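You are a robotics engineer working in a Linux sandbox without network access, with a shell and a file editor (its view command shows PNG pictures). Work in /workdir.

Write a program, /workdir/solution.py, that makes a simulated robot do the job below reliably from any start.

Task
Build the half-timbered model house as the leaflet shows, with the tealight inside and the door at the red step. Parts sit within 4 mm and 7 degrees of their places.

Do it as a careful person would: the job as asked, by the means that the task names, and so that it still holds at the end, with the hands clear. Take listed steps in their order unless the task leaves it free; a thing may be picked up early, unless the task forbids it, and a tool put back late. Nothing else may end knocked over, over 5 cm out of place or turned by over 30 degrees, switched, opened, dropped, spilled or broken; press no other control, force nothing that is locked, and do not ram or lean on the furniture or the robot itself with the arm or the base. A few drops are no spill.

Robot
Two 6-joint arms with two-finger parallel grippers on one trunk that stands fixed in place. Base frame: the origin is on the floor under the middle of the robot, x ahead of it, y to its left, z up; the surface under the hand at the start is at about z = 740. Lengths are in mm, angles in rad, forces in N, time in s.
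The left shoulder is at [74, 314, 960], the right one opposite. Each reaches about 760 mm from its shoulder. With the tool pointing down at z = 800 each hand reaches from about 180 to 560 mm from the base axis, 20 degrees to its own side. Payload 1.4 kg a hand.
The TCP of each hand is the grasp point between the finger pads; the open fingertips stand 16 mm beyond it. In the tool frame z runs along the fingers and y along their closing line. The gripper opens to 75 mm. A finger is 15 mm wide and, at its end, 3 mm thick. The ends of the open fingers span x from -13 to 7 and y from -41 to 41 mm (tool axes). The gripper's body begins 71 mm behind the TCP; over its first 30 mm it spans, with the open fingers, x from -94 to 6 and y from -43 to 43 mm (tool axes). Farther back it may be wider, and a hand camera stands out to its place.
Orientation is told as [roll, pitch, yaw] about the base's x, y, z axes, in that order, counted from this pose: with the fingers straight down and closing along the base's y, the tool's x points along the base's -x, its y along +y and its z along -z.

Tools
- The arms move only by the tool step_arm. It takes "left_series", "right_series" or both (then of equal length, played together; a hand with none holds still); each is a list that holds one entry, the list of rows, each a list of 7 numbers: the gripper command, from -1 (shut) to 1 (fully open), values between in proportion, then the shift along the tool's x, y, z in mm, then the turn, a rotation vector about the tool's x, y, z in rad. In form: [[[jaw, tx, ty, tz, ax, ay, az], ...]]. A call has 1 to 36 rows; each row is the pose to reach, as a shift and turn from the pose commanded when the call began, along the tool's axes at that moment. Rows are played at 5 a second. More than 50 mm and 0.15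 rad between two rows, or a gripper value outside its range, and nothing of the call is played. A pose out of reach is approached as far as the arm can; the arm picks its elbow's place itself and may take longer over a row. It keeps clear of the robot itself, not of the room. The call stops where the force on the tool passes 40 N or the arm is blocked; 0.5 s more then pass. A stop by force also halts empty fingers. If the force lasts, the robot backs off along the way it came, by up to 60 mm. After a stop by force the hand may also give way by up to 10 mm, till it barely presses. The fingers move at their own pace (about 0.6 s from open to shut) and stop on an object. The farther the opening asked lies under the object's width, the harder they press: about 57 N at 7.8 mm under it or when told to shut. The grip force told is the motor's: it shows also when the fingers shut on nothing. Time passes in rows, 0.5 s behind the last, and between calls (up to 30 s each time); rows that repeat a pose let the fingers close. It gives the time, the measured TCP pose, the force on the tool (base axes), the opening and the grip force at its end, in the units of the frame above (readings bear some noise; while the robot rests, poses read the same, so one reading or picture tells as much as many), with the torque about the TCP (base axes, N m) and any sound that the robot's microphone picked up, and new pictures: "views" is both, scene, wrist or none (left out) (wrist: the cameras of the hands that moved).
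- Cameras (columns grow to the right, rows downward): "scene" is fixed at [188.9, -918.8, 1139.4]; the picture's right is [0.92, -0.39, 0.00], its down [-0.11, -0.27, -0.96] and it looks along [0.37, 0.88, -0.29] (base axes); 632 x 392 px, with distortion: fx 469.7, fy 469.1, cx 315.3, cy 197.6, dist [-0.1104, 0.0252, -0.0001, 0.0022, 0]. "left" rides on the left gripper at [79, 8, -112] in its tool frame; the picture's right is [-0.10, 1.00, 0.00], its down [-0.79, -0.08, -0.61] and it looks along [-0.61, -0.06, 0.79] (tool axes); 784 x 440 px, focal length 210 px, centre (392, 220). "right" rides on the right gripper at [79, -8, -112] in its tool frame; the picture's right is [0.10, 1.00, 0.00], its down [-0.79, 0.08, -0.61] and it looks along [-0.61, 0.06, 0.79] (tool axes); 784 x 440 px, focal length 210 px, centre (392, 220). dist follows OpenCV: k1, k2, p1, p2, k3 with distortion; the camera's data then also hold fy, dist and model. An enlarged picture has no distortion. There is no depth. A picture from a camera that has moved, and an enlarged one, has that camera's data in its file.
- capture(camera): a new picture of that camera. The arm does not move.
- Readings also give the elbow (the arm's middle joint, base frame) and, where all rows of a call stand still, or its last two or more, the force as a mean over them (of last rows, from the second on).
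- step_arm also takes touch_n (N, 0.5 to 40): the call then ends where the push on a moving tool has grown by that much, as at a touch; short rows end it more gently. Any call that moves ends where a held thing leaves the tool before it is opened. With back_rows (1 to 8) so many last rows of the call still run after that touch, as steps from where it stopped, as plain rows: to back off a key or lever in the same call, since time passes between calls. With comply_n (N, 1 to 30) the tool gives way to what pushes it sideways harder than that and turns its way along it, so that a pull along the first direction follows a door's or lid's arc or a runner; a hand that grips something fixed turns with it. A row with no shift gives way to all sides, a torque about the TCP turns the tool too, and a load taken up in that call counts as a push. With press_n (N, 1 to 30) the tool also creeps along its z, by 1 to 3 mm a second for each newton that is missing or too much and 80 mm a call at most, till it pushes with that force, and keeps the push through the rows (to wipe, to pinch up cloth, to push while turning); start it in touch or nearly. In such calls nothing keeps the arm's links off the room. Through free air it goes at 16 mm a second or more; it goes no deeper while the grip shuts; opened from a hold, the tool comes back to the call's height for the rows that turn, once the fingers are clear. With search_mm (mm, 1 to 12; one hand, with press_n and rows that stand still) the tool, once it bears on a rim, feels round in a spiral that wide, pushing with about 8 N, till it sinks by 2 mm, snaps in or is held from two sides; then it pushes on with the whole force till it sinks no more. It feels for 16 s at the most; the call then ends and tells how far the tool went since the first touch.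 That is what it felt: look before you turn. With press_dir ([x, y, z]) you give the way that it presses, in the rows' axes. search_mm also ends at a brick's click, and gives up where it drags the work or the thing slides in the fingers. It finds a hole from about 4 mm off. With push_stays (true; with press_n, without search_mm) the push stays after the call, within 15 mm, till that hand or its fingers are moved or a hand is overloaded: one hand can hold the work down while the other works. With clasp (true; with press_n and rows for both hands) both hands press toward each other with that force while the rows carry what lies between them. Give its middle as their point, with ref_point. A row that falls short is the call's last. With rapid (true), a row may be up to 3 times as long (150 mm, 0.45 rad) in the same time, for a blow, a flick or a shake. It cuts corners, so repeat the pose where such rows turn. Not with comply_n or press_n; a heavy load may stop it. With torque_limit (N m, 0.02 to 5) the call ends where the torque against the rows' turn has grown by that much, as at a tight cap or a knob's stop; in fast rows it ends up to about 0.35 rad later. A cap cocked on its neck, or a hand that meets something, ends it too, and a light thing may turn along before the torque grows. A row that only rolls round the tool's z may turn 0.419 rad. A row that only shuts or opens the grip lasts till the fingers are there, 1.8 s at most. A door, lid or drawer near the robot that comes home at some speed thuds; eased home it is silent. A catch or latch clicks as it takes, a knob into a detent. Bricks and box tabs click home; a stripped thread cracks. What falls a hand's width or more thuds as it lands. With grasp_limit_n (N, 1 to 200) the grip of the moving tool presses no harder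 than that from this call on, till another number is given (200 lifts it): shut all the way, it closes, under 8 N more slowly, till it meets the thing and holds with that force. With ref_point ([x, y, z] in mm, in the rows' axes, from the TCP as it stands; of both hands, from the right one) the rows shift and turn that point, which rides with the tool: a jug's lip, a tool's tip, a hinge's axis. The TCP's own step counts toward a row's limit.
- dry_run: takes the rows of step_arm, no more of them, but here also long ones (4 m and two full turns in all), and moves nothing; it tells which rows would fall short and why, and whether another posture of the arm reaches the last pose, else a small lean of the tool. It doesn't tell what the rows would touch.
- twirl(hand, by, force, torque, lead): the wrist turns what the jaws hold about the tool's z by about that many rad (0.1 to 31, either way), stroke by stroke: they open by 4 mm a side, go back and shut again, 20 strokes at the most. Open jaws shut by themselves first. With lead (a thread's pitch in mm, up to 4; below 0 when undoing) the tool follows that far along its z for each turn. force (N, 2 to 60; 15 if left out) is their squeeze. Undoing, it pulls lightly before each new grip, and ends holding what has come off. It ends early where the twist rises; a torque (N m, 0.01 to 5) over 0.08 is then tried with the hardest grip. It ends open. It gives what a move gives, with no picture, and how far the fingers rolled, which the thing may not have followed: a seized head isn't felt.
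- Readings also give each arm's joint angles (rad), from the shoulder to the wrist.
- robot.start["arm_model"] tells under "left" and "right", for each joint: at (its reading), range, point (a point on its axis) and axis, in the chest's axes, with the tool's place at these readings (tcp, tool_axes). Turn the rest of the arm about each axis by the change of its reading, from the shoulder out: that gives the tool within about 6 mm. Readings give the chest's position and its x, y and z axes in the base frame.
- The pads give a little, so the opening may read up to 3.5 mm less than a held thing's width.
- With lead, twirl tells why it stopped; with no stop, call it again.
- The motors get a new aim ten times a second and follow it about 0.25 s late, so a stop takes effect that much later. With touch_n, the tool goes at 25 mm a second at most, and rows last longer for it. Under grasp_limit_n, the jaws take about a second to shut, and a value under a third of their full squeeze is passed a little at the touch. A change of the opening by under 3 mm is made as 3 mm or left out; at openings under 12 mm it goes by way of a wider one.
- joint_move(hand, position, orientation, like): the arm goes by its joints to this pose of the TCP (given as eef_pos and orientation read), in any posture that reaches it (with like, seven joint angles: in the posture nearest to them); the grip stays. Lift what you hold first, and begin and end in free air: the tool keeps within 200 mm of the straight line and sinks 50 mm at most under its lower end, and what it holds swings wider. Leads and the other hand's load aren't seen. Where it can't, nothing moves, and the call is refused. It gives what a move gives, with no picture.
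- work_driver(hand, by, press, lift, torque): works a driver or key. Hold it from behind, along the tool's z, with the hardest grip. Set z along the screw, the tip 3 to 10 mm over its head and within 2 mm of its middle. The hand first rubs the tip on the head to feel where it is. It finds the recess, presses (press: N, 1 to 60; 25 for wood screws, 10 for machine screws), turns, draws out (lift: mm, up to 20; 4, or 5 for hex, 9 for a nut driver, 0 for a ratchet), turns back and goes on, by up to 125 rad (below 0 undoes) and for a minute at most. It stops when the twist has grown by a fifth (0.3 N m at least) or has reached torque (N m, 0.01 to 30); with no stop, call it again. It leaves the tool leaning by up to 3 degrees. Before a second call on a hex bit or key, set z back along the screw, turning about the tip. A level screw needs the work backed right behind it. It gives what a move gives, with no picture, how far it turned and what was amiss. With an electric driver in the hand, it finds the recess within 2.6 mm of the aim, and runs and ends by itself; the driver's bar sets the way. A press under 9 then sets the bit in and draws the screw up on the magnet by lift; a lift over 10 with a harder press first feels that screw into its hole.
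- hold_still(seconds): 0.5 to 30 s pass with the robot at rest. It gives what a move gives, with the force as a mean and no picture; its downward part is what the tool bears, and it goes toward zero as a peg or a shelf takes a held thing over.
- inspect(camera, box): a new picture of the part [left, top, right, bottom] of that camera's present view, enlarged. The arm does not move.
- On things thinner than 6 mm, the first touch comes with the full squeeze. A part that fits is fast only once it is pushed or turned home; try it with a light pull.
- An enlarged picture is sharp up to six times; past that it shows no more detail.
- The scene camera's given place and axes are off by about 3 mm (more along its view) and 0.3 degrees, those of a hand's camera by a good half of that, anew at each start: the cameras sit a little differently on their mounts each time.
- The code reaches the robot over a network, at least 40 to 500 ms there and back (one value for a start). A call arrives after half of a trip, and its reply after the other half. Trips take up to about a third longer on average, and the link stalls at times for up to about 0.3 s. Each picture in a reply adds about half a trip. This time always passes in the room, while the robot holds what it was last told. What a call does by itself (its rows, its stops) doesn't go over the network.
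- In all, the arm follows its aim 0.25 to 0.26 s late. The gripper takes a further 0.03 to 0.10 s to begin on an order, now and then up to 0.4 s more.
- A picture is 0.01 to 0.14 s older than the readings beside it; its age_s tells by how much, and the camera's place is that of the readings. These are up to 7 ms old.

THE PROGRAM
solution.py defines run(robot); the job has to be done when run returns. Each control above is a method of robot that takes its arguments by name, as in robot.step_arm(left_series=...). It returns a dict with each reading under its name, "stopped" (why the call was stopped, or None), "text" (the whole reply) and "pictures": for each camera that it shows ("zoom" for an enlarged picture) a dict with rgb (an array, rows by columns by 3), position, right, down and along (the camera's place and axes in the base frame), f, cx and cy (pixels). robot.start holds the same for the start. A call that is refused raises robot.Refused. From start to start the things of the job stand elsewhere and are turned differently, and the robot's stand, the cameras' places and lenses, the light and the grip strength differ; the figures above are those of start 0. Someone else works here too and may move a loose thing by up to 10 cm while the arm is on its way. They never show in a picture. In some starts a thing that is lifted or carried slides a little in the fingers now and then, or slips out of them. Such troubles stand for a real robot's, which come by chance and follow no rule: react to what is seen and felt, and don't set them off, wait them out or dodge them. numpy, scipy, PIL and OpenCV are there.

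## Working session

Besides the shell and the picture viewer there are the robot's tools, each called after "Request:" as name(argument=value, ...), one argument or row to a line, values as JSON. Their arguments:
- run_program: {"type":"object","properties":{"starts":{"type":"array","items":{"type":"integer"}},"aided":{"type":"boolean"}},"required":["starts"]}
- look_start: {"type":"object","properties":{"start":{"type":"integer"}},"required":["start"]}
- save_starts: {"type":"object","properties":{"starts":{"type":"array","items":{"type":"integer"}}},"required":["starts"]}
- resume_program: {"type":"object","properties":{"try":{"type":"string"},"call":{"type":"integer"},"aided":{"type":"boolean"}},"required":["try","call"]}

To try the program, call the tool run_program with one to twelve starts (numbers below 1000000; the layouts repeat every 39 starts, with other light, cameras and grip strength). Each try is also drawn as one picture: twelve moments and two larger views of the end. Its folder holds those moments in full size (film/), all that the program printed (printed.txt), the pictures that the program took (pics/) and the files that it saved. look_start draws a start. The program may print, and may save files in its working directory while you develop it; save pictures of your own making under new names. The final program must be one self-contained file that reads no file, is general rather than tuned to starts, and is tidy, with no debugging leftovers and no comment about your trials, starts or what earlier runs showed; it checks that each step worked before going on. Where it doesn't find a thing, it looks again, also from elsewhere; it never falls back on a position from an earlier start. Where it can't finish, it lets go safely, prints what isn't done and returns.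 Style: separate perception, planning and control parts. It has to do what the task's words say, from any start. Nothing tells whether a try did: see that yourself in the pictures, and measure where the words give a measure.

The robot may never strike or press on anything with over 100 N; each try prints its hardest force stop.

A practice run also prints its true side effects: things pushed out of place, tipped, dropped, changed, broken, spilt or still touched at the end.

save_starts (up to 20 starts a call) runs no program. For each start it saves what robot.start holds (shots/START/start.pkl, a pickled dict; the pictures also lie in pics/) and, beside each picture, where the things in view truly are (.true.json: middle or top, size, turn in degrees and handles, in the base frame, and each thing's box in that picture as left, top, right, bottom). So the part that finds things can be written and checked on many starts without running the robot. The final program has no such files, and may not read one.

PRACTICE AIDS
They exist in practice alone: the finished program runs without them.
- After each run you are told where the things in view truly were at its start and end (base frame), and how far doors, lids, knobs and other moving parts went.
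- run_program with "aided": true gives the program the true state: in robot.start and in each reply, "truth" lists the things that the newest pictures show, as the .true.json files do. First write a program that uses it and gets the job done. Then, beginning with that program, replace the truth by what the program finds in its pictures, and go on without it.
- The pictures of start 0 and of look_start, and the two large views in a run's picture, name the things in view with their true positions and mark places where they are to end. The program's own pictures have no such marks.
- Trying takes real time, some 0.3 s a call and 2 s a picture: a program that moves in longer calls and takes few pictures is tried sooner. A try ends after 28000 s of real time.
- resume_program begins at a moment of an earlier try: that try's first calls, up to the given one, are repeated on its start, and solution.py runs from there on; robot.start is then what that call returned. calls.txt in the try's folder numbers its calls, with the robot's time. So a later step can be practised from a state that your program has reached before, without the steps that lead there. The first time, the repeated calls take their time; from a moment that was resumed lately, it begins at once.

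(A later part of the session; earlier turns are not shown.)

```bash
cd /workdir && ls src dev && wc -l src/*.py && diff -r /tmp/src_031 src | wc -l
```

```text
dev:
all.sh
ba.py
base0.py
base1.py
calls.py
dabs.py
drags.py
ed.py
ends.py
exp_far.py
fall.py
first.py
geometry_old.py
handtest.py
hook.py
ins.sh
kin0.py
lastpics.py
lenient.py
lib.py
mock.py
models.py
multi.py
new.py
pics.py
plan.py
q.py
resume.py
seg.sh
shoves.py
shovestat.py
snap.py
stat.py
state.py
sum.py
surv.py
tidy.py
tru.py
truecheck.py
vision_old.py

src:
00_head.py
10_geometry.py
20_parts.py
25_arm.py
30_vision.py
35_search.py
40_world.py
45_sight.py
47_ground.py
50_room.py
55_plan.py
56_shove.py
57_site.py
58_move.py
60_control.py
65_crew.py
68_lookout.py
70_skills.py
80_job.py
    17 src/00_head.py
   270 src/10_geometry.py
   262 src/20_parts.py
   106 src/25_arm.py
   219 src/30_vision.py
   157 src/35_search.py
   238 src/40_world.py
   231 src/45_sight.py
    70 src/47_ground.py
   173 src/50_room.py
   444 src/55_plan.py
   267 src/56_shove.py
   149 src/57_site.py
    61 src/58_move.py
   183 src/60_control.py
    79 src/65_crew.py
   244 src/68_lookout.py
   249 src/70_skills.py
   132 src/80_job.py
  3551 total
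185
```

```bash
cd /workdir && diff -ru /tmp/src_031 src
```

```text
diff -ru /tmp/src_031/10_geometry.py src/10_geometry.py
--- /tmp/src_031/10_geometry.py	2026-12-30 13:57:51.254171771 +0000
+++ src/10_geometry.py	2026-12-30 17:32:43.463625277 +0000
@@ -244,6 +244,8 @@
         self.members = members
         self.round_about_z = all(shape.round_about_z for shape, _ in members)
         self.corners = np.vstack([apply(place, shape.corners) for shape, place in members])
+        length, *others = np.ptp(self.corners, axis=0)
+        self.beam = length > 4 * max(others)
 
     def posed(self, place):
         return [(shape, place @ inner) for shape, inner in self.members]
diff -ru /tmp/src_031/30_vision.py src/30_vision.py
--- /tmp/src_031/30_vision.py	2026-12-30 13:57:51.254277316 +0000
+++ src/30_vision.py	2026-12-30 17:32:43.464064689 +0000
@@ -5,6 +5,7 @@
 LOG_COLOURS = np.log(np.array(list(COLOURS.values()), float) + 10)
 FIT_FLOOR = spread([0.12] * 3, [0.12 * DEG] * 3)  # what no picture tells better
 RANGE_FLOOR = 0.005  # likewise for a distance from the camera, as a share of it
+END_SAY = 3.0  # only its few edges across tell where a beam lies along its length, so they count for more
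 
 
 class Lens:
@@ -93,6 +94,7 @@
         self.jacobian = np.c_[self.gradient, np.cross(self.rows[:, :3], self.gradient)]
         self.jacobian[:, 5] *= not group.round_about_z
         self.trust = np.clip(np.linalg.norm(self.contrast, axis=1) / 0.6, 0.35, 1.0)
+        self.say = self.trust * np.where(group.beam & (np.abs(self.rows[:, 3]) < 0.5), END_SAY, 1.0)
 
     def evidence(self, reach, near=False):
         """How much the picture looks like each edge, from -reach to reach pixels across it."""
@@ -139,7 +141,7 @@
     reach = int(np.clip(3 * np.percentile(sway, 90) + 4, 6, 90))
     strength = edges.evidence(reach)
     crest = strength >= cv2.dilate(strength, np.ones((1, 5), np.uint8))
-    merit = np.where(crest, strength ** 2 / (strength ** 2 + 0.1 ** 2), 0) * edges.trust[:, None]
+    merit = np.where(crest, strength ** 2 / (strength ** 2 + 0.1 ** 2), 0) * edges.say[:, None] * edges.trust.sum() / edges.say.sum()
     pick = np.arange(0, len(merit), max(1, len(merit) // 220))
     merit, effect, start = merit[pick], edges.jacobian[pick] @ root, edges.jacobian[pick] @ mean
     sizes, axes = np.linalg.eigh(effect.T @ effect / len(pick))
@@ -213,5 +215,5 @@
         place = place @ twist_pose(twist)
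     edges.miss, edges.match = (share * miss).sum(1) / (share.sum(1) + 1e-9), share.sum(1)
     edges.found = (merits * np.exp(-0.5 * (miss / 1.2) ** 2)).max(1)
-    quality = float(edges.found @ edges.trust / edges.trust.sum())
+    quality = float(edges.found @ edges.say / edges.say.sum())
     return Fit(place, edges, information, pull - information @ twist, quality)
diff -ru /tmp/src_031/45_sight.py src/45_sight.py
--- /tmp/src_031/45_sight.py	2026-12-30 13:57:51.254322496 +0000
+++ src/45_sight.py	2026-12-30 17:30:42.612895316 +0000
@@ -59,18 +59,28 @@
             out += [(LINK_BALL, back @ pose(centre)) for centre in link_balls(chain(hand.joints, hand.side)[0])[:-2]]
         return out + [(STAND, back)]
 
-    def fit(self, view, thing, covariance=None, alone=False):
+    def fit(self, view, thing, covariance=None, alone=False, guess=None):
         """Fits a thing to a view, alone or with all that stands on it."""
         camera, riders = view.hand.camera, [] if alone else self.world.riders(thing)
         if covariance is None:
             covariance = 1.5 * self.world.doubt(thing, camera) + LEAST_DOUBT
         others = self.bodies(camera, [thing] + riders) + [(TABLE_TOP, inverse(camera.pose))]
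-        return fit_edges(view.picture, group_of(thing, riders), inverse(camera.pose) @ thing.pose, covariance, others)
+        return fit_edges(view.picture, group_of(thing, riders), inverse(camera.pose) @ (thing.pose if guess is None else guess),
+                         covariance, others)
 
-    def extent(self, view, thing):
-        """How many points on a thing's edges a view should show."""
+    def wide_fit(self, view, thing, leeway, alone, hints):
+        """The best fit within some leeway, or near one of some hinted places on the thing's support."""
+        doubt = self.world.doubt(thing, view.hand.camera) + LEAST_DOUBT
+        guesses = [thing.pose @ inverse(thing.place) @ hint for hint in hints]
+        if thing.kind is RIDGE:  # only its small ends tell where it lies along its length
+            guesses += [thing.pose @ pose((step * np.sqrt(leeway[0, 0]), 0, 0)) for step in range(-3, 4)]
+        fits = [self.fit(view, thing, doubt + leeway, alone)] + [self.fit(view, thing, doubt + leeway / 4, alone, each) for each in guesses]
+        return max(fits, key=lambda fit: fit.quality * (fit.count >= 0.5 * fits[0].count))
+
+    def glance(self, view, thing):
+        """How a view shows a thing where it is believed to be."""
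         with self.through(view):
-            return self.fit(view, thing).count
+            return self.fit(view, thing)
 
     def belies(self, view, thing, moved):
         """Whether a view shows a thing well where it is believed to be, and far worse at another pose."""
@@ -80,7 +90,7 @@
             there, thing.place = self.fit(view, thing), place
         return here.count >= 90 and here.quality > max(PLAIN_FIT, there.quality + 0.2)
 
-    def follow(self, view, thing, leeway=None, least=GOOD_FIT, margin=0.07, alone=False, witnesses=()):
+    def follow(self, view, thing, leeway=None, least=GOOD_FIT, margin=0.07, alone=False, witnesses=(), hints=()):
         """Measures a thing near where it is believed to be, or within some leeway unless other views belie that.
 
         Tells whether it is there; None if too little of it shows.
@@ -91,7 +101,7 @@
             if fit.count < fewest:
                 return None
             if leeway is not None:
-                wide = self.fit(view, thing, self.world.doubt(thing, camera) + leeway + LEAST_DOUBT, alone)
+                wide = self.wide_fit(view, thing, leeway, alone, hints)
                 if (wide.count >= fewest and wide.quality > max(fit.quality + margin, least)
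                         and not any(self.belies(other, thing, camera.pose @ wide.place) for other in witnesses)):
                     self.world.loosen(thing, leeway)
@@ -107,12 +117,15 @@
         """Whether much of a thing should show in the views, and doesn't."""
         fits = []
         for view in views:
-            with self.through(view):
-                fits.append(self.fit(view, thing))
+            fits.append(self.glance(view, thing))
             if fits[-1].count >= 90 and fits[-1].quality > NO_FIT:
                 return False
         return max(fit.count for fit in fits) >= 150
 
+    def is_doubtful(self, views, thing):
+        """Whether one of the views should show a thing, and shows it poorly."""
+        return any(fit.count >= 90 and fit.quality < GOOD_FIT for fit in (self.glance(view, thing) for view in views))
+
     def candidates(self, view, thing, templates, allowed, boards):
         with self.through(view) as camera:
             known = self.bodies(camera, [thing] + self.world.riders(thing) + boards)
diff -ru /tmp/src_031/50_room.py src/50_room.py
--- /tmp/src_031/50_room.py	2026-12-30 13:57:51.254402394 +0000
+++ src/50_room.py	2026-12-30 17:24:24.231356901 +0000
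@@ -123,20 +123,21 @@
             return None
         return offsets[:earliest + free[0] + 1], len(first) - 1
 
-    def stopovers(self, start, goal, rng):
-        """Postures through which a route may lead: some over each of its ends, and some at random."""
+    def stopovers(self, start, goal, aside, rng):
+        """Postures through which a route may lead: some over each of its ends or so far aside of that, and some at random."""
         side, nodes = self.hand.side, []
         for end in (start, goal):
             tool = forward(end, side)
             outward = unit((tool[:3, 3] - arm_base(side)) * (1, 1, 0))
             offsets = [UP * rise + outward * reach for rise in (40, 90, 150, 220) for reach in (0, -0.7 * rise, 0.5 * rise)]
+            offsets += [(*point, rise) for point in circle(aside, sides=8) for rise in (8, 60, 130, 220) if aside]
             nodes += list(joints_for(shifted(tool, offsets), side)) + list(end - np.outer((0.12, 0.3, 0.5), np.eye(6)[1]))
         shares = np.clip(rng.uniform(-0.4, 1.4, (120, 1)), 0, 1)
         jitter = rng.normal(size=(120, 6)) * [0.15, 0.2, 0.3, 0.3, 0.15, 0.2] + [0, -0.45, 0.1, 0.05, 0, 0]
         nodes = np.vstack([nodes, start + shares * (goal - start) + jitter * rng.uniform(0.4, 1.5, (120, 1))])
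         return np.clip(nodes, JOINT_LOW + 0.1, JOINT_HIGH - 0.1)
 
-    def route(self, start, goal, cover, rng):
+    def route(self, start, goal, cover, aside, rng):
         """Corners of a path in joint angles, and how deep it dips below the travel clearance."""
         ends = np.array([start, goal])
         allowance = np.minimum(self.headroom(ends, cover), 0)
@@ -154,8 +155,8 @@
 
         if dips(start, goal).max() < 3:
             return [start, goal], 0.0
-        nodes = self.stopovers(start, goal, rng)
-        nodes = np.vstack([ends, nodes[self.headroom(nodes, cover) > 8][:60]])
+        nodes = self.stopovers(start, goal, aside, rng)
+        nodes = np.vstack([ends, nodes[self.headroom(nodes, cover) > 8][:110 if aside else 60]])
         lengths = np.linalg.norm((nodes[:, None] - nodes) * JOINT_WEIGHTS, axis=2) + 30
         known = {}
         while True:
diff -ru /tmp/src_031/57_site.py src/57_site.py
--- /tmp/src_031/57_site.py	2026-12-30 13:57:51.254425242 +0000
+++ src/57_site.py	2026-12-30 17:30:42.613515190 +0000
@@ -103,6 +103,32 @@
     return viewpoint(room, cover_of(hand_bodies(FULL_OPENING)), apply(house, (0, 0, 125)), 450, 30 * DEG, rng, in_the_way)
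 
 
+def is_hidden(point, eyes, screens):
+    """From which of the eyes some bodies hide a point."""
+    return np.any([body.shape.cast(apply(body.back, point), (eyes - point) @ body.place[:3, :3])[0] < 1 for body in screens], 0)
+
+
+def shown_share(thing, eyes, screens):
+    """How much of a thing shows from each eye past some bodies, as a share of its surface."""
+    skin = thing.kind.hull.skin
+    rows = np.random.default_rng(0).choice(skin, 48, p=skin[:, 7] / skin[:, 7].sum())
+    return np.mean([np.maximum(unit(eyes - point) @ normal, 0) * ~is_hidden(point, eyes, screens)
+                    for point, normal in zip(apply(thing.pose, rows[:, :3] + rows[:, 3:6]), rows[:, 3:6] @ thing.pose[:3, :3].T)], 0)
+
+
+def inspecting_joints(rooms, covers, thing, screens, rng):
+    """Postures from which the most of a thing shows, each with its hand, the best first."""
+    def poorness(_, eyes):
+        return -4 * np.log(shown_share(thing, eyes, screens) + 0.01)
+
+    spot, options = apply(thing.pose, thing.kind.shape.middle), []
+    for room, cover in zip(rooms, covers):
+        joints = viewpoint(room, cover, spot, 280, 40 * DEG, rng, poorness)
+        if joints is not None:
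+            options.append((poorness(None, (forward(joints, room.hand.side) @ room.hand.camera.place)[None, :3, 3])[0], room.hand, joints))
+    return [option[1:] for option in sorted(options, key=lambda option: option[0])]
+
+
 def watching_joints(room, points, face, screens, rng):
     """A posture with a view of some points, along a given line and past some bodies.
 
@@ -111,8 +137,7 @@
     hand, spot = room.hand, points.mean(0)
 
     def poorness(_, cameras):
-        hidden = [np.any([body.shape.cast(apply(body.back, point), (cameras - point) @ body.place[:3, :3])[0] < 1
-                          for body in screens], 0) for point in points]
+        hidden = [is_hidden(point, cameras, screens) for point in points]
         crossing = np.maximum(hand.side * (cameras[:, 1] - spot[1]) + 100, 0)
         return 8 * np.maximum(0.55 - np.abs(unit(spot - cameras) @ face), 0) + 4 * np.mean(hidden, 0) + crossing / 150
 
diff -ru /tmp/src_031/65_crew.py src/65_crew.py
--- /tmp/src_031/65_crew.py	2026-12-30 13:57:51.254561071 +0000
+++ src/65_crew.py	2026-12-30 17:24:24.231922129 +0000
@@ -20,10 +20,11 @@
 
     def go_to(self, hand, joints, opening=None):
         room = self.planner.room(hand, other_joints=[self.world.other(hand).joints])
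-        corners, dip = room.route(hand.joints, joints, self.cover(hand, opening), self.rng)
-        if dip > TRAVEL_GAP / 2:
-            raise Trouble(f"the {hand.name} arm has no clear way")
-        self.arms[hand].travel(corners, opening)
+        for aside in (0.0, 12.0, 24.0):
+            corners, dip = room.route(hand.joints, joints, self.cover(hand, opening), aside, self.rng)
+            if dip <= TRAVEL_GAP / 2:
+                return self.arms[hand].travel(corners, opening)
+        raise Trouble(f"the {hand.name} arm has no clear way")
 
     def step_aside(self, hand):
         """Sends a hand to where it waits and watches."""
diff -ru /tmp/src_031/68_lookout.py src/68_lookout.py
--- /tmp/src_031/68_lookout.py	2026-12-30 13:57:51.254576305 +0000
+++ src/68_lookout.py	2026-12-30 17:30:42.614210276 +0000
@@ -43,6 +43,11 @@
     return distance, angle
 
 
+def is_askew(thing, goal):
+    distance, angle = offset_between(thing.kind, thing.pose, goal.pose)
+    return distance > 3.5 or angle > 6 * DEG
+
+
 class Lookout:
     def __init__(self, crew):
         self.crew, self.world, self.cameras, self.sight = crew, crew.world, crew.cameras, Sight(crew.world)
@@ -105,7 +110,7 @@
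             self.world.reset(thing, None, UNSEEN, ON_TABLE)
         for views, radius in self.looks(spot):
             for goal in thing.haunts:
-                if self.shows_at(views, thing, goal, SURE_FIT):
+                if self.shows_at(views, thing, goal, SURE_FIT) and self.shows_again(thing, goal) is not False:
                     return self.accept(thing, goal)
                 self.world.reset(thing, None, UNSEEN, ON_TABLE)
 
@@ -196,29 +201,44 @@
                 thing.haunts = [thing.seat]
                 raise Missing(thing)
 
-    def shows_at(self, views, thing, goal, least=GOOD_FIT):
+    def shows_at(self, views, thing, goal, least=GOOD_FIT, hints=()):
         """Takes a part to stand at a goal, and tells whether the views show it there or close by."""
         support, shown = goal.support, False
         self.world.reset(thing, support, inverse(support.pose) @ self.world.seat_pose(thing.kind, goal), SEATED)
         views = [view for view in views if self.sight.follow(view, support, sliding(support, 8, 5 * DEG)) is not False]
-        for view in sorted(views, key=lambda view: -self.sight.extent(view, thing)):
-            leeway = None if shown else ASTRAY if goal.final else LEANING
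-            shown = self.sight.follow(view, thing, leeway, least, 0.1, witnesses=[each for each in views if each is not view]) or shown
+        for view in sorted(views, key=lambda view: -self.sight.glance(view, thing).count):
+            leeway, witnesses = None if shown else ASTRAY if goal.final else LEANING, [each for each in views if each is not view]
+            shown = self.sight.follow(view, thing, leeway, least, 0.1, witnesses=witnesses, hints=hints) or shown
         return shown
 
+    def shows_again(self, thing, goal):
+        """Looks for a part at a goal from where the most of it would show; None if no hand gets there."""
+        crew, hands = self.crew, self.world.hands
+        screens = [Body(each.kind.hull, each.pose) for each in self.world.riders(goal.support) + [goal.support] if each is not thing]
+        for hand, joints in inspecting_joints(map(crew.planner.room, hands), map(crew.cover, hands), thing, screens, crew.rng):
+            with contextlib.suppress(Trouble):
+                crew.make_way_for(hand)
+                crew.go_to(hand, joints)
+                view = self.cameras[hand].view_of(np.vstack([corners_of(thing), corners_of(goal.support)]))
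+                return self.shows_at([view], thing, goal, hints=[thing.place])
+        return None
+
     @staticmethod
     def accept(thing, goal):
-        distance, angle = offset_between(thing.kind, thing.pose, goal.pose)
-        if distance > 3.5 or angle > 6 * DEG:
+        if is_askew(thing, goal):
+            distance, angle = offset_between(thing.kind, thing.pose, goal.pose)
             raise Trouble(f"the {thing.kind.name} stands {distance:.1f} mm and {angle / DEG:.0f} degrees off")
         thing.seat = goal if goal.final else None
 
     def confirm(self, hand, thing, goal):
-        """Looks whether a part that was let go stands at its goal."""
+        """Looks whether a part that was let go stands at its goal; in doubt, a better view decides."""
         points = np.vstack([corners_of(thing), corners_of(goal.support)])
         views = [self.cameras[each].view_of(points) for each in (hand, self.world.other(hand))]
-        if not self.shows_at(views, thing, goal):
+        shown = self.shows_at(views, thing, goal)
+        plain = shown and not is_askew(thing, goal) and not self.sight.is_doubtful(views, thing)
+        again = None if plain else self.shows_again(thing, goal)
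+        if not (shown if again is None else again):
             raise Missing(thing)
         self.accept(thing, goal)
-        if goal.final:
+        if goal.final and plain:
             self.review(views)
```

```bash
cd /workdir && cat src/68_lookout.py src/80_job.py
```

```text
# ======================================================================
# Perception at work: finding the kit, and checking each step
# ======================================================================

SURVEY_POSES = [(-3 * DEG, 270, 1015), (25 * DEG, 370, 1105)]  # lean, reach and height of the tools
LOOK_SPOTS = [(x, y, TABLE_Z) for x in (620, 350) for y in (-400, -50, 100, 450)]
LOOSE_KINDS = (PLINTH, PANEL_RACK, POST_RACK, FRAME, ROOF, ROOF, GABLE, GABLE, RIDGE, CHIMNEY, TEALIGHT)
UNSEEN = pose((0, 0, -5000))
IN_RACK = spread(0.4, 0.4, 0.2, 1 * DEG, 1 * DEG, 2 * DEG)
SEATED = spread(0.6, 0.6, 0.2, 0.5 * DEG, 0.5 * DEG, 1.5 * DEG)
ASTRAY = spread([3] * 3, [5 * DEG] * 3)
LEANING = spread(2.5, 2.5, 2, 9 * DEG, 9 * DEG, 5 * DEG)
SEARCH_RADIUS = 160.0


def sliding(thing, shift, turn, rise=0.0):
    """The doubt that comes of sliding over the table, in the thing's axes."""
    axes = adjoint(pose(rotation=thing.pose[:3, :3].T))
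    return axes @ spread(shift, shift, rise, rise / 170, rise / 170, turn) @ axes.T


def between_pads(thing, shift, turn, across=0.0, tilt=0.0):
    """The doubt that comes of sliding between the fingers, in the thing's axes."""
    axes = adjoint(inverse(thing.place) @ pose((0, 0, PAD)))
    return axes @ spread(shift, across, shift, tilt, turn, tilt) @ axes.T


def corners_of(thing):
    return apply(thing.pose, thing.kind.hull.corners)


def base_of(thing):
    """The thing that stands on the table or is in a hand, with this one on it."""
    return base_of(thing.support) if isinstance(thing.support, Thing) else thing


def offset_between(kind, place, other):
    """How far the middle of a thing lies from where it would at another pose, and how far it is turned."""
    middle = pose(kind.shape.middle)
    distance, angle = min((gap(place @ middle, other @ turn @ middle) for turn in kind.turns), key=lambda each: each[1])
    if kind.shape.round_about_z:
        angle = np.arccos(min(1.0, place[:3, 2] @ other[:3, 2]))
    return distance, angle


def is_askew(thing, goal):
    distance, angle = offset_between(thing.kind, thing.pose, goal.pose)
    return distance > 3.5 or angle > 6 * DEG


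class Lookout:
    def __init__(self, crew):
        self.crew, self.world, self.cameras, self.sight = crew, crew.world, crew.cameras, Sight(crew.world)
        for kind in LOOSE_KINDS:
            thing = self.world.add_thing(kind, None, UNSEEN, ON_TABLE)
            for racked, place in RACKED.get(kind, ()):
                self.world.add_thing(racked, thing, place, IN_RACK)

    def survey(self):
        """Finds the kit on the table; looks from more places for what doesn't show at first."""
        planner, views = self.crew.planner, []
        for lean, reach, height in SURVEY_POSES:
            for hand, arm in self.crew.arms.items():
                tool = pose(arm_base(hand.side) * [1, 1, 0] + (reach, 0, height), rot_y(-lean) @ FINGERS_DOWN)
                with contextlib.suppress(Trouble):
                    arm.travel([hand.joints, joints_for(tool, hand.side)])
                views.append(self.cameras[hand].wide_view())
                planner.waiting[hand] = hand.joints
        missing = [thing for thing in self.world.things if thing.support is None and not self.sight.find(views, thing)]
        planner.ground = Ground(self.sight, views)
        for spot in LOOK_SPOTS:
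            if missing and (view := self.view_from_elsewhere(np.array(spot))):
                missing = [thing for thing in missing if not self.sight.find([view], thing)]
                planner.ground.add(self.sight, [view])

    def view_from_elsewhere(self, spot, distance=380.0, radius=SEARCH_RADIUS):
        """A view of the table round a spot, from a new place each time; None if no hand gets there."""
        for hand in sorted(self.world.hands, key=lambda hand: hand.side * spot[1] + self.crew.rng.normal(0, 80)):
            last = unit(hand.camera.pose[:3, 3] - spot)
            joints = viewpoint(self.crew.planner.room(hand), self.crew.cover(hand), spot, distance, 55 * DEG, self.crew.rng,
                               lambda q, cameras: 12 * np.maximum(unit(cameras - spot) @ last - 0.8, 0))
            with contextlib.suppress(Trouble):
                if joints is not None:
                    self.crew.make_way_for(hand)
                    self.crew.go_to(hand, joints)
                    return self.view_round(hand, spot, radius)
        return None

    def view_round(self, hand, spot, radius=SEARCH_RADIUS):
        return self.cameras[hand].view_of(np.c_[circle(radius, *spot[:2], 8), np.full(8, max(spot[2], TABLE_Z + 30))], 0)

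    def looks(self, spot):
        """Views round a spot, if there is one, and then of the whole table; each with the distance to search within."""
        if spot is not None:
            yield [self.view_round(hand, spot) for hand in self.world.hands], SEARCH_RADIUS
        for each, radius in [(spot, SEARCH_RADIUS)] * 3 * (spot is not None) + [(np.array(each), np.inf) for each in LOOK_SPOTS]:
            if view := self.view_from_elsewhere(each):
                yield [view], radius

    def search(self, thing):
        """Looks for a thing in the seats that it may have dropped into, near where it was, and then everywhere."""
        spot = np.r_[apply(thing.pose, thing.kind.shape.middle)[:2], TABLE_Z] if thing.known else None
        boards = [each for each in self.world.things if each.kind in BOARD_TOPS and each.known and thing.kind.holds]
        low = [body for body in self.crew.planner.standing([thing]) if body.high[2] < TABLE_Z + 55]
        floors = Room(None, np.full(MAP_SIZE, TABLE_Z), low).heights
        levels = sorted({TABLE_Z} | {TABLE_Z + BOARD_TOPS[board.kind] for board in boards})
        highest = cv2.dilate(floors, disc(20)) + 5
        thing.seat = None
        if thing.kind.holds:
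            self.world.reset(thing, None, UNSEEN, ON_TABLE)
        for views, radius in self.looks(spot):
            for goal in thing.haunts:
                if self.shows_at(views, thing, goal, SURE_FIT) and self.shows_again(thing, goal) is not False:
                    return self.accept(thing, goal)
                self.world.reset(thing, None, UNSEEN, ON_TABLE)

            def allowed(points):
                near = spot is None or np.linalg.norm(points[:, :2] - spot[:2], axis=1) < radius
                return near & in_work_area(points) & (points[:, 2] < look_up(highest, points))

            quality = self.sight.find(views, thing, allowed, boards, floors, levels)
            plain = quality > PLAIN_FIT and stands_on_table(thing.kind, thing.pose) and not thing.kind.slender
            if plain or quality and self.look_closer(thing):
                return self.crew.planner.ground.add(self.sight, views)
            if thing.kind.holds:
                self.world.reset(thing, None, UNSEEN, ON_TABLE)
        if not self.search_house_top(thing):
            self.world.reset(thing, None, UNSEEN, ON_TABLE)

    def search_house_top(self, thing):
        """Looks for a gable or the ridge beam on the timber frame; tells whether it is there."""
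        frames = self.world.carriers(GABLE)
        if not frames or not thing.kind.fallen_holds:
            return False
        top = apply(frames[0].pose, (0, 0, GABLE_Z - FRAME_Z))
        house = [each for each in self.world.things if each.known and each is not thing and base_of(each) is base_of(frames[0])
                 and each.pose[2, 3] < top[2] - 5]
        floors = Room(None, np.full(MAP_SIZE, TABLE_Z), [Body(each.kind.hull, each.pose) for each in house]).heights

        def allowed(points):
            return (np.abs(apply(inverse(frames[0].pose), points)[:, :2]) < FRAME.hull.high[:2]).all(1)

        views = [view for _ in range(2) if (view := self.view_from_elsewhere(top, 300, 130))]
        return self.sight.find(views, thing, allowed, house, floors, [top[2]]) > SURE_FIT and self.look_closer(thing)

    def look_closer(self, thing):
        """Measures a thing that seems to have been found from near by, from two sides; tells whether it is there."""
        views, middle, size = [], apply(thing.pose, thing.kind.shape.middle), thing.kind.shape.radius
        self.world.rest_on_table(thing)
        for _ in range(2):
            view = self.view_from_elsewhere(middle, 200 + size, 40 + size)
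            there = view and self.sight.follow(view, thing, spread([5] * 3, [7 * DEG] * 3))
            if there is False:
                return False
            self.world.rest_on_table(thing)
            views += [view] * bool(there)
        if views and thing.kind in (CORNER_POST, WALL_POST):
            self.sight.pick_turn(views, thing, np.arange(4 // len(thing.kind.turns)) * np.pi / 2)
        return bool(views)

    def locate(self, hand, thing, leeway=(10, 7 * DEG)):
        """Measures a thing that a hand works on; tells whether it is there, or None if it is hidden."""
        base = base_of(thing)
        view = self.cameras[hand].view_of(np.vstack([corners_of(thing), corners_of(base)]), 10 + leeway[0])
        there = self.sight.follow(view, base, (sliding if base.support is None else between_pads)(base, *leeway))
        if there and base is not thing and self.sight.follow(view, thing, LEANING, POOR_FIT, 0.3) is False:
            raise Missing(thing)
        return there

    def sight_work(self, hand, thing, goal, close):
        """Measures a held part against the place where it goes, with both cameras."""
        support, corners = goal.support, thing.kind.hull.corners
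        foot = corners[corners[:, 2] < 20]
        points = np.vstack([apply(thing.pose, foot if close else corners), apply(goal.pose @ pose((0, 0, goal.depth)), foot)])
        views = [self.cameras[hand].view_of(points if close or support is None else np.vstack([points, corners_of(support)]),
                                            35 if close else 10)]
        if support is not None and self.sight.follow(views[0], support, sliding(support, 8, 5 * DEG)) is False and not close:
            raise Missing(support)
        found = self.sight_part(views[0], thing, goal)
        if support is not None:
            view = self.cameras[self.world.other(hand)].view_of(np.vstack([points, corners_of(support)]), 10)
            if self.sight.follow(view, support):
                views.append(view)
                found = self.sight_part(view, thing, goal) or found
        if found is False and support is not None:
            raise Trouble(f"the {thing.kind.name} doesn't show in the hand")
        if goal.final and not close:
            self.review(views)

    def sight_part(self, view, thing, goal):
        """Measures a held part, which may have slid in the fingers, and the parts that it is to rest on."""
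        for carrier in self.world.carriers(thing.kind) if goal.final else ():
            self.sight.follow(view, carrier)
        return (self.sight.follow(view, thing, between_pads(thing, 4, 8 * DEG))
                or self.sight.follow(view, thing, between_pads(thing, 9, 22 * DEG)))

    def review(self, views):
        """Looks whether the parts that were built in are still there."""
        for thing in self.world.things:
            if thing.built and self.sight.is_gone(views, thing):
                thing.haunts = [thing.seat]
                raise Missing(thing)

    def shows_at(self, views, thing, goal, least=GOOD_FIT, hints=()):
        """Takes a part to stand at a goal, and tells whether the views show it there or close by."""
        support, shown = goal.support, False
        self.world.reset(thing, support, inverse(support.pose) @ self.world.seat_pose(thing.kind, goal), SEATED)
        views = [view for view in views if self.sight.follow(view, support, sliding(support, 8, 5 * DEG)) is not False]
        for view in sorted(views, key=lambda view: -self.sight.glance(view, thing).count):
            leeway, witnesses = None if shown else ASTRAY if goal.final else LEANING, [each for each in views if each is not view]
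            shown = self.sight.follow(view, thing, leeway, least, 0.1, witnesses=witnesses, hints=hints) or shown
        return shown

    def shows_again(self, thing, goal):
        """Looks for a part at a goal from where the most of it would show; None if no hand gets there."""
        crew, hands = self.crew, self.world.hands
        screens = [Body(each.kind.hull, each.pose) for each in self.world.riders(goal.support) + [goal.support] if each is not thing]
        for hand, joints in inspecting_joints(map(crew.planner.room, hands), map(crew.cover, hands), thing, screens, crew.rng):
            with contextlib.suppress(Trouble):
                crew.make_way_for(hand)
                crew.go_to(hand, joints)
                view = self.cameras[hand].view_of(np.vstack([corners_of(thing), corners_of(goal.support)]))
                return self.shows_at([view], thing, goal, hints=[thing.place])
        return None

    @staticmethod
    def accept(thing, goal):
        if is_askew(thing, goal):
            distance, angle = offset_between(thing.kind, thing.pose, goal.pose)
            raise Trouble(f"the {thing.kind.name} stands {distance:.1f} mm and {angle / DEG:.0f} degrees off")
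        thing.seat = goal if goal.final else None

    def confirm(self, hand, thing, goal):
        """Looks whether a part that was let go stands at its goal; in doubt, a better view decides."""
        points = np.vstack([corners_of(thing), corners_of(goal.support)])
        views = [self.cameras[each].view_of(points) for each in (hand, self.world.other(hand))]
        shown = self.shows_at(views, thing, goal)
        plain = shown and not is_askew(thing, goal) and not self.sight.is_doubtful(views, thing)
        again = None if plain else self.shows_again(thing, goal)
        if not (shown if again is None else again):
            raise Missing(thing)
        self.accept(thing, goal)
        if goal.final and plain:
            self.review(views)
# ======================================================================
# The job: the leaflet's steps in their order, and what to do when one goes wrong
# ======================================================================

MOST_SITE_STEPS, MOST_STROKES = 16, 8
MOST_STEPS, MOST_SETBACKS = 30, 10  # for one part


class Job:
    def __init__(self, robot):
        self.crew = Crew(robot)
        self.world, self.planner = self.crew.world, self.crew.planner
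        self.lookout = Lookout(self.crew)
        self.builder = Builder(self.crew, self.lookout)
        self.plinth, self.setbacks = self.world.things[0], 0
        self.goals = [(kind, Goal(self.plinth, place, kind.depth, True)) for step in LEAFLET for kind, place in step]

    def open_goals(self):
        filled = [(thing.kind, thing.seat.place) for thing in self.world.things if thing.built]
        return [(kind, goal) for kind, goal in self.goals
                if not any(other is kind and gap(place, goal.place)[0] < 1 for other, place in filled)]

    def attempt(self, step, *arguments):
        """Does a step; after trouble, finds out where things are."""
        lost = None
        try:
            return step(*arguments)
        except Trouble as trouble:
            print(f"Setback: {trouble}.")
            self.setbacks += 1
            if isinstance(trouble, Missing):
                lost = trouble.thing
        for hand in self.world.hands:
            if (held := self.crew.held(hand)) and not self.builder.has_grip(hand):
                lost = held
            elif held is lost:
                lost = None
        return lost and self.attempt(self.lookout.search, lost)

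    def take(self, thing, taking):
        with self.crew.noting_snags(taking.hand, thing.pose @ taking.station):
            self.builder.take(thing, taking)

    def set_down(self, thing, setting):
        with self.crew.noting_snags(setting.hand, setting.goal.pose @ setting.grip):
            self.builder.set_down(thing, setting)

    def carry_out(self, move):
        if isinstance(move, Shove):
            self.builder.shove(move)
        elif isinstance(move, Raking):
            self.take(move.post, move.taking)
            for _ in range(MOST_STROKES):
                if not (shove := plan_fetch(self.planner, move.thing, Pusher(move.taking.hand, move.post.kind, move.post.place))):
                    break
                self.builder.shove(shove)
                self.builder.check_grip(move.taking.hand)
        elif isinstance(move, Handing):
            self.take(move.thing, move.picking)
            with self.crew.noting_snags(move.hand, move.held_out @ inverse(move.picking.grip) @ move.grip):
                self.builder.pass_on(move.thing, move)
        else:
            self.take(move.thing, move.taking)
            self.set_down(move.thing, move.setting)

    def put_away(self, goals=()):
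        """Sets down a part that is still in a hand: at one of the goals, or else on a rest. Tells whether there was one."""
        for hand in self.world.hands:
            if thing := self.crew.held(hand):
                standing = self.planner.standing()
                choices = [[each for kind, goal in goals if kind is thing.kind for each in goal.variants(kind)],
                           self.planner.rests_for(thing, standing),
                           *(self.planner.table_rests(thing.kind, standing, turn) for turn in (*thing.kind.falls, np.eye(3), thing.pose[:3, :3]))]
                settings = (self.planner.setting_for(hand, thing, each) for each in choices[np.clip(thing.fumbles - 2, 0, 2):])
                if not (setting := next(filter(None, settings), None)):
                    raise Trouble(f"there is no way to set the {thing.kind.name} down")
                self.set_down(thing, setting)
                return True
        return False

    def bring_plinth_nearer(self):
        """Does the next move toward a site where the arms reach the whole house; tells whether it is there."""
        if not self.plinth.known:
            raise Missing(self.plinth)
        if self.put_away():
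            return False
        move, site = plan_site(self.planner, self.plinth)
        self.crew.choose_waiting(site)
        if move:
            self.carry_out(move)
        return move is None

    def advance(self, kind, goals):
        """Does the next move toward having a part of this kind built in."""
        if self.put_away([(kind, goal) for goal in goals]):
            return
        things = [thing for thing in self.world.things if thing.kind is kind and not thing.built]
        for thing in [self.plinth] + things:
            if not thing.known:
                raise Missing(base_of(thing))
        if not (move := plan_move(self.planner, things, goals)):
            raise Trouble(f"there is no way to build the {kind.name} in")
        self.carry_out(move)

    def build(self):
        for _ in range(MOST_SITE_STEPS):
            if self.attempt(self.bring_plinth_nearer):
                break
        steps, least = 0, np.inf
        while left := self.open_goals():
            if len(left) < least:
                steps, self.setbacks, least = 0, 0, len(left)
            if steps >= MOST_STEPS or self.setbacks >= MOST_SETBACKS:
                break
            kind, steps = left[0][0], steps + 1
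            self.attempt(self.advance, kind, [goal for each, goal in left if each is kind])

    def finish(self):
        for _ in range(4):
            self.attempt(self.put_away)
        for hand in self.world.hands * 2:
            self.attempt(self.crew.step_aside, hand)
        left = self.open_goals()
        print("Not built in: " + ", ".join(kind.name for kind, _ in left) + "." if left else "The house is built.")


def run(robot):
    cv2.setNumThreads(1)
    job = Job(robot)
    job.lookout.survey()
    job.build()
    job.finish()
```

```bash
cd /workdir && cat src/57_site.py src/65_crew.py; cat dev/state.py
```

```text
# ======================================================================
# Planning: where the house is built, and where the cameras look from
# ======================================================================

HOUSE_ROOM = Shape([block(-115, 115, -90, 90, 0, 245, WOOD)])
DEMANDING = (PLASTER_PANEL, BRICK_PANEL, WINDOW_PANEL, DOOR_PANEL, FRAME, GABLE, RIDGE, ROOF)
CLEARING_COST = 3.0


@functools.cache
def seat_tools(kind):
    """For each seat of a kind: the grips with which the hand clears the house, and their tool poses over the seat."""
    grips, bodies, out = grips_for(kind), [], []
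    for step in LEAFLET:
        bodies += [Body(each.hull, place) for each, place in step]
        for seat in (place for each, place in step if each is kind):
            others = [body for body in bodies if body.place is not seat]
            ways = [(number, seat @ turn @ grips.tools[number]) for turn in kind.turns for number in np.flatnonzero(grips.usual)]
            numbers, tools = zip(*(way for way in ways
                                   if clearance(hand_bodies(grips.widths[way[0]] + 11), way[1][None], others) > 3))
            out.append((np.array(numbers), shifted(np.array(tools), seat[:3, 2] * (45 if kind is ROOF else free_height(kind.depth)))))
    return out


def site_costs(planner, sites):
    """How hard the house would be to build with the plinth at each site."""
    total = np.zeros(len(sites))
    for kind in DEMANDING:
        things = [thing for thing in planner.world.things if thing.kind is kind and thing.known]
        grips = grips_for(kind)
        over_table = apply(grips.tools, HAND_CORNERS)[..., 2].min(1) + kind.stand > 6
        anew = np.where(over_table, grips.costs + 2 * REGRASP_COST, np.inf)
        costs = np.full((len(sites), len(seat_tools(kind)), len(things)), 25.0)
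        for hand, takings in zip(planner.world.hands, zip(*map(planner.takings, things))):
            rests = things[0].support is None or any(np.isfinite(each.costs).any() for each in takings)
            taking = np.array([np.minimum(each.costs, anew if rests else np.inf) for each in takings])
            for seat, (numbers, tools) in enumerate(seat_tools(kind)):
                setting = posture_costs(hand, sites[:, None] @ tools, 0.03)
                costs[:, seat] = np.minimum(costs[:, seat], (1.5 * setting[:, None] + taking[:, numbers]).min(-1))
        total += [matrix[linear_sum_assignment(matrix)].sum() for matrix in costs]
    return total


def best_sites(planner, plinth, shoves, without):
    """Some of the sites that shoves lead to, the best first: each with its cost, its first shove and the way there."""
    leeway = Leeway(planner.free_table(planner.standing([plinth] + without), 25), PLINTH)
    outcomes = Outcomes(plinth, leeway, np.array(list(shoves), int), 7,
                        lambda spots: (spots.real < max(450, plinth.pose[0, 3] + 20)) & (np.abs(spots.imag - 30) < 220))
    efforts = outcomes.efforts + np.maximum(45 - outcomes.gaps, 0) / 12
    luck = np.random.default_rng(0).gumbel(size=len(efforts))
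    tried = np.r_[0, np.argsort(0.7 * efforts + np.abs(outcomes.places[:, 0, 3] - 310) / 25 - luck)[:250]]
    totals = efforts[tried] + site_costs(planner, outcomes.places[tried]) - 1.0 * (tried == 0)
    return [(totals[k], shoves.get(outcomes.routes[tried[k], 0]), outcomes.sweep(tried[k])) for k in np.argsort(totals)[:40]]


def plan_site(planner, plinth):
    """The next step toward a site where the arms reach the whole house: a shove, a transfer that clears the way, or None."""
    shoves = possible_shoves([planner.room(hand, [plinth]) for hand in planner.world.hands], plinth)
    cost, shove, sweep = best_sites(planner, plinth, shoves, [])[0]
    loose = planner.loose_parts()
    options = []
    for free_cost, _, way in best_sites(planner, plinth, shoves, loose):
        in_the_way = [thing for thing in loose
                      if clearance([(PLINTH.hull, np.eye(4))], way[1:], [Body(thing.kind.hull, thing.pose)]) < NEAR] if len(way) > 1 else []
        if in_the_way:
            options.append((free_cost + CLEARING_COST * len(in_the_way), in_the_way, way))
    for free_cost, in_the_way, way in sorted(options, key=lambda option: option[0])[:3]:
        kept_free = [Body(PLINTH.hull, place) for place in way] + [Body(HOUSE_ROOM, way[-1])]
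        transfer = free_cost < cost and planner.clearing(in_the_way[0], kept_free)
        if transfer:
            return transfer, way[-1]
    return shove, sweep[-1]


def viewpoint(room, cover, target, distance, elevation, rng, penalty):
    """Joint angles from which the hand's camera has a view of a point; the penalty judges joints and camera places."""
    hand, count = room.hand, 5000
    distances = distance * rng.uniform(0.8, 1.3, count)
    elevations = np.clip(elevation + rng.normal(0, 0.2, count), 0.25, 1.5)
    aside = rng.uniform((-0.6, 0.3), (0.6, 0.55), (count, 2))  # of the point in the picture, away from the fingers
    toward = rot_z(rng.uniform(-np.pi, np.pi, count)) @ rot_y(np.pi / 2 + elevations)
    turns = toward @ rot_z(np.pi / 2 + rng.normal(0, 0.7, count)) @ rot_y(aside[:, 0]) @ rot_x(-aside[:, 1])
    cameras = target - toward[:, :, 2] * distances[:, None]
    q = joints_for(pose(cameras, turns) @ inverse(hand.camera.place), hand.side)
    costs = 3 * np.log(distances / distance) ** 2 + 3 * (elevations - elevation) ** 2 + 0.3 * (q[:, 4] - np.pi / 2) ** 2
    near = joint_room(q) > 0.2
    q, costs = q[near], costs[near]
    costs += np.linalg.norm((q - hand.joints) * JOINT_WEIGHTS, axis=1) / 1500 + penalty(q, cameras[near])
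    best = np.argsort(costs)[:250]
    best = best[room.headroom(q[best], cover) > 25] if len(best) else best
    return q[best[0]] if len(best) else None


def waiting_joints(room, house, rng):
    """A posture out of the other arm's way, with the house in view."""
    side = room.hand.side

    def in_the_way(q, _):
        points, _, tools = chain(q, side)
        spots = np.concatenate([points[:, 2:5], apply(tools, HAND_CORNERS), tools[:, None, :3, 3]], 1)
        return np.maximum(300 + side * spots[..., 1].T, 0).max(0) / 30 + np.maximum(tools[:, 0, 3] - 380, 0) / 100

    return viewpoint(room, cover_of(hand_bodies(FULL_OPENING)), apply(house, (0, 0, 125)), 450, 30 * DEG, rng, in_the_way)


def is_hidden(point, eyes, screens):
    """From which of the eyes some bodies hide a point."""
    return np.any([body.shape.cast(apply(body.back, point), (eyes - point) @ body.place[:3, :3])[0] < 1 for body in screens], 0)


def shown_share(thing, eyes, screens):
    """How much of a thing shows from each eye past some bodies, as a share of its surface."""
    skin = thing.kind.hull.skin
    rows = np.random.default_rng(0).choice(skin, 48, p=skin[:, 7] / skin[:, 7].sum())
    return np.mean([np.maximum(unit(eyes - point) @ normal, 0) * ~is_hidden(point, eyes, screens)
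                    for point, normal in zip(apply(thing.pose, rows[:, :3] + rows[:, 3:6]), rows[:, 3:6] @ thing.pose[:3, :3].T)], 0)


def inspecting_joints(rooms, covers, thing, screens, rng):
    """Postures from which the most of a thing shows, each with its hand, the best first."""
    def poorness(_, eyes):
        return -4 * np.log(shown_share(thing, eyes, screens) + 0.01)

    spot, options = apply(thing.pose, thing.kind.shape.middle), []
    for room, cover in zip(rooms, covers):
        joints = viewpoint(room, cover, spot, 280, 40 * DEG, rng, poorness)
        if joints is not None:
            options.append((poorness(None, (forward(joints, room.hand.side) @ room.hand.camera.place)[None, :3, 3])[0], room.hand, joints))
    return [option[1:] for option in sorted(options, key=lambda option: option[0])]


def watching_joints(room, points, face, screens, rng):
    """A posture with a view of some points, along a given line and past some bodies.

    None if the present one will do, or there is none.
    """
    hand, spot = room.hand, points.mean(0)

    def poorness(_, cameras):
        hidden = [is_hidden(point, cameras, screens) for point in points]
        crossing = np.maximum(hand.side * (cameras[:, 1] - spot[1]) + 100, 0)
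        return 8 * np.maximum(0.55 - np.abs(unit(spot - cameras) @ face), 0) + 4 * np.mean(hidden, 0) + crossing / 150

    across, down, along = apply(inverse(hand.camera.pose), spot)
    present = poorness(None, hand.camera.pose[None, :3, 3])[0] if abs(across) < 1.5 * along and 0.1 < -down / along < 0.9 else np.inf
    joints = None if present < 1.6 else viewpoint(room, cover_of(hand_bodies(FULL_OPENING)), spot, 420, 30 * DEG, rng, poorness)
    if joints is None or poorness(None, (forward(joints, hand.side) @ hand.camera.place)[None, :3, 3])[0] > present - 0.5:
        return None
    return joints
# ======================================================================
# Control: both arms, and their ways through free air
# ======================================================================


class Crew:
    def __init__(self, robot):
        self.world = world = World()
        self.arms = {hand: Arm(robot, world, hand) for hand in map(world.add_hand, ("left", "right"))}
        self.cameras = {hand: Camera(arm) for hand, arm in self.arms.items()}
        self.planner, self.rng = Planner(world), np.random.default_rng(1)

    def held(self, hand):
        return next(iter(self.world.riders(hand)), None)

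    def cover(self, hand, opening=None):
        """Points that stand for the hand and what it holds."""
        movers = hand_bodies(hand.opening) + ([] if opening is None else hand_bodies(opening)[:2])
        return cover_of(movers + [(thing.kind.hull, thing.place) for thing in self.world.riders(hand)])

    def go_to(self, hand, joints, opening=None):
        room = self.planner.room(hand, other_joints=[self.world.other(hand).joints])
        for aside in (0.0, 12.0, 24.0):
            corners, dip = room.route(hand.joints, joints, self.cover(hand, opening), aside, self.rng)
            if dip <= TRAVEL_GAP / 2:
                return self.arms[hand].travel(corners, opening)
        raise Trouble(f"the {hand.name} arm has no clear way")

    def step_aside(self, hand):
        """Sends a hand to where it waits and watches."""
        if np.abs(hand.joints - self.planner.waiting[hand]).max() > 0.1:
            self.go_to(hand, self.planner.waiting[hand], None if self.held(hand) else FULL_OPENING)

    def make_way_for(self, hand):
        """Has the other hand step aside; if this one is in its way, this one goes first."""
        try:
            self.step_aside(self.world.other(hand))
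        except Trouble:
            self.step_aside(hand)
            self.step_aside(self.world.other(hand))

    def post_watcher(self, hand, thing, setting):
        """Has the other hand look at a held part's goal from the side that this hand's camera can't see."""
        watcher, goal = self.world.other(hand), setting.goal
        tool = goal.pose @ inverse(thing.place)
        postures = [hand.joints] + [joints_for(each, hand.side) for each in (tool, shifted(tool, setting.retreat.corners[-1]))]
        room = self.planner.room(watcher, other_joints=postures)
        screens = [Body(each.kind.hull, each.pose) for each in self.world.riders(goal.support)]
        screens += [Body(shape, shifted(tool, goal.depth * goal.way_out) @ inner) for shape, inner in hand_bodies(hand.opening)[2:]]
        points = apply(shifted(goal.pose, (goal.depth + ENTRY_GAP) * goal.way_out), self.rng.choice(thing.kind.hull.cover, 10))
        joints = watching_joints(room, points, tool[:3, 1], screens, self.rng)
        if joints is not None:
            with contextlib.suppress(Trouble):
                self.go_to(watcher, joints)

    def choose_waiting(self, house):
        for hand in self.world.hands:
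            joints = waiting_joints(self.planner.room(hand), house, np.random.default_rng(0))
            self.planner.waiting[hand] = self.planner.waiting[hand] if joints is None else joints

    @staticmethod
    @contextlib.contextmanager
    def noting_snags(hand, tool):
        """After trouble with a pose of the tool, plans prefer other poses."""
        try:
            yield
        except Trouble:
            hand.snags.append(tool)
            raise

    @contextlib.contextmanager
    def way_out(self, hand, *tools):
        """On trouble in close quarters, the hand backs out through these poses."""
        try:
            yield
        except Trouble:
            with contextlib.suppress(Trouble):
                self.arms[hand].glide(*tools)
            raise
exec(open('/workdir/dev/snap.py').read().split("if __name__")[0])
def state(d,n=None):
    """planner as it was before the step at call n (None: the last)"""
    fs=sorted(glob.glob(f'/workdir/{d}/state/*.pkl')); f=fs[-1] if n is None else f'/workdir/{d}/state/{n:04d}.pkl'
    W,_,waiting,arms,cams=U(open(f,'rb')).load(); G=next(g for x in fs[::-1] if x<=f and (g:=U(open(x,'rb')).load()[1])); G.outlooks=[]
    PL=Planner(W); PL.ground=G; PL.waiting=waiting; return W,PL
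def fp(p): return '(%.0f,%.0f,%.0f y%.0f)'%(*p[:3,3],yaw_of(p)/DEG)
def why(PL,t,goals):
    for tk in PL.takings(t):
        ok=np.flatnonzero(np.isfinite(tk.costs)); good=[k for k in ok[:80] if np.isfinite(tk.check(k).cost)]
        print(t.kind.name,fp(t.pose),tk.room.hand.name,'rough',len(ok),'approach',sum(np.isfinite(x.approach.cost) for x in tk.checked.values()),'good',[(int(k),round(tk.costs[k],1)) for k in good][:8])
        for g in goals:
            S=Settings(tk.room,t.kind,g); ok=np.argwhere(np.isfinite(S.costs))[:80]; good=[(int(k),round(S.costs[u,k],1)) for u,k in ok if np.isfinite(S.check(u,k).cost)]
            print('   set',fp(g.pose),'rough',len(ok),'entry',sum(np.isfinite(x.entry.cost) for x in S.checked.values()),good[:8])
def goals_of(W,kind): return [Goal(W.things[0],pl,kind.depth,True) for st in LEAFLET for k,pl in st if k is kind]
```

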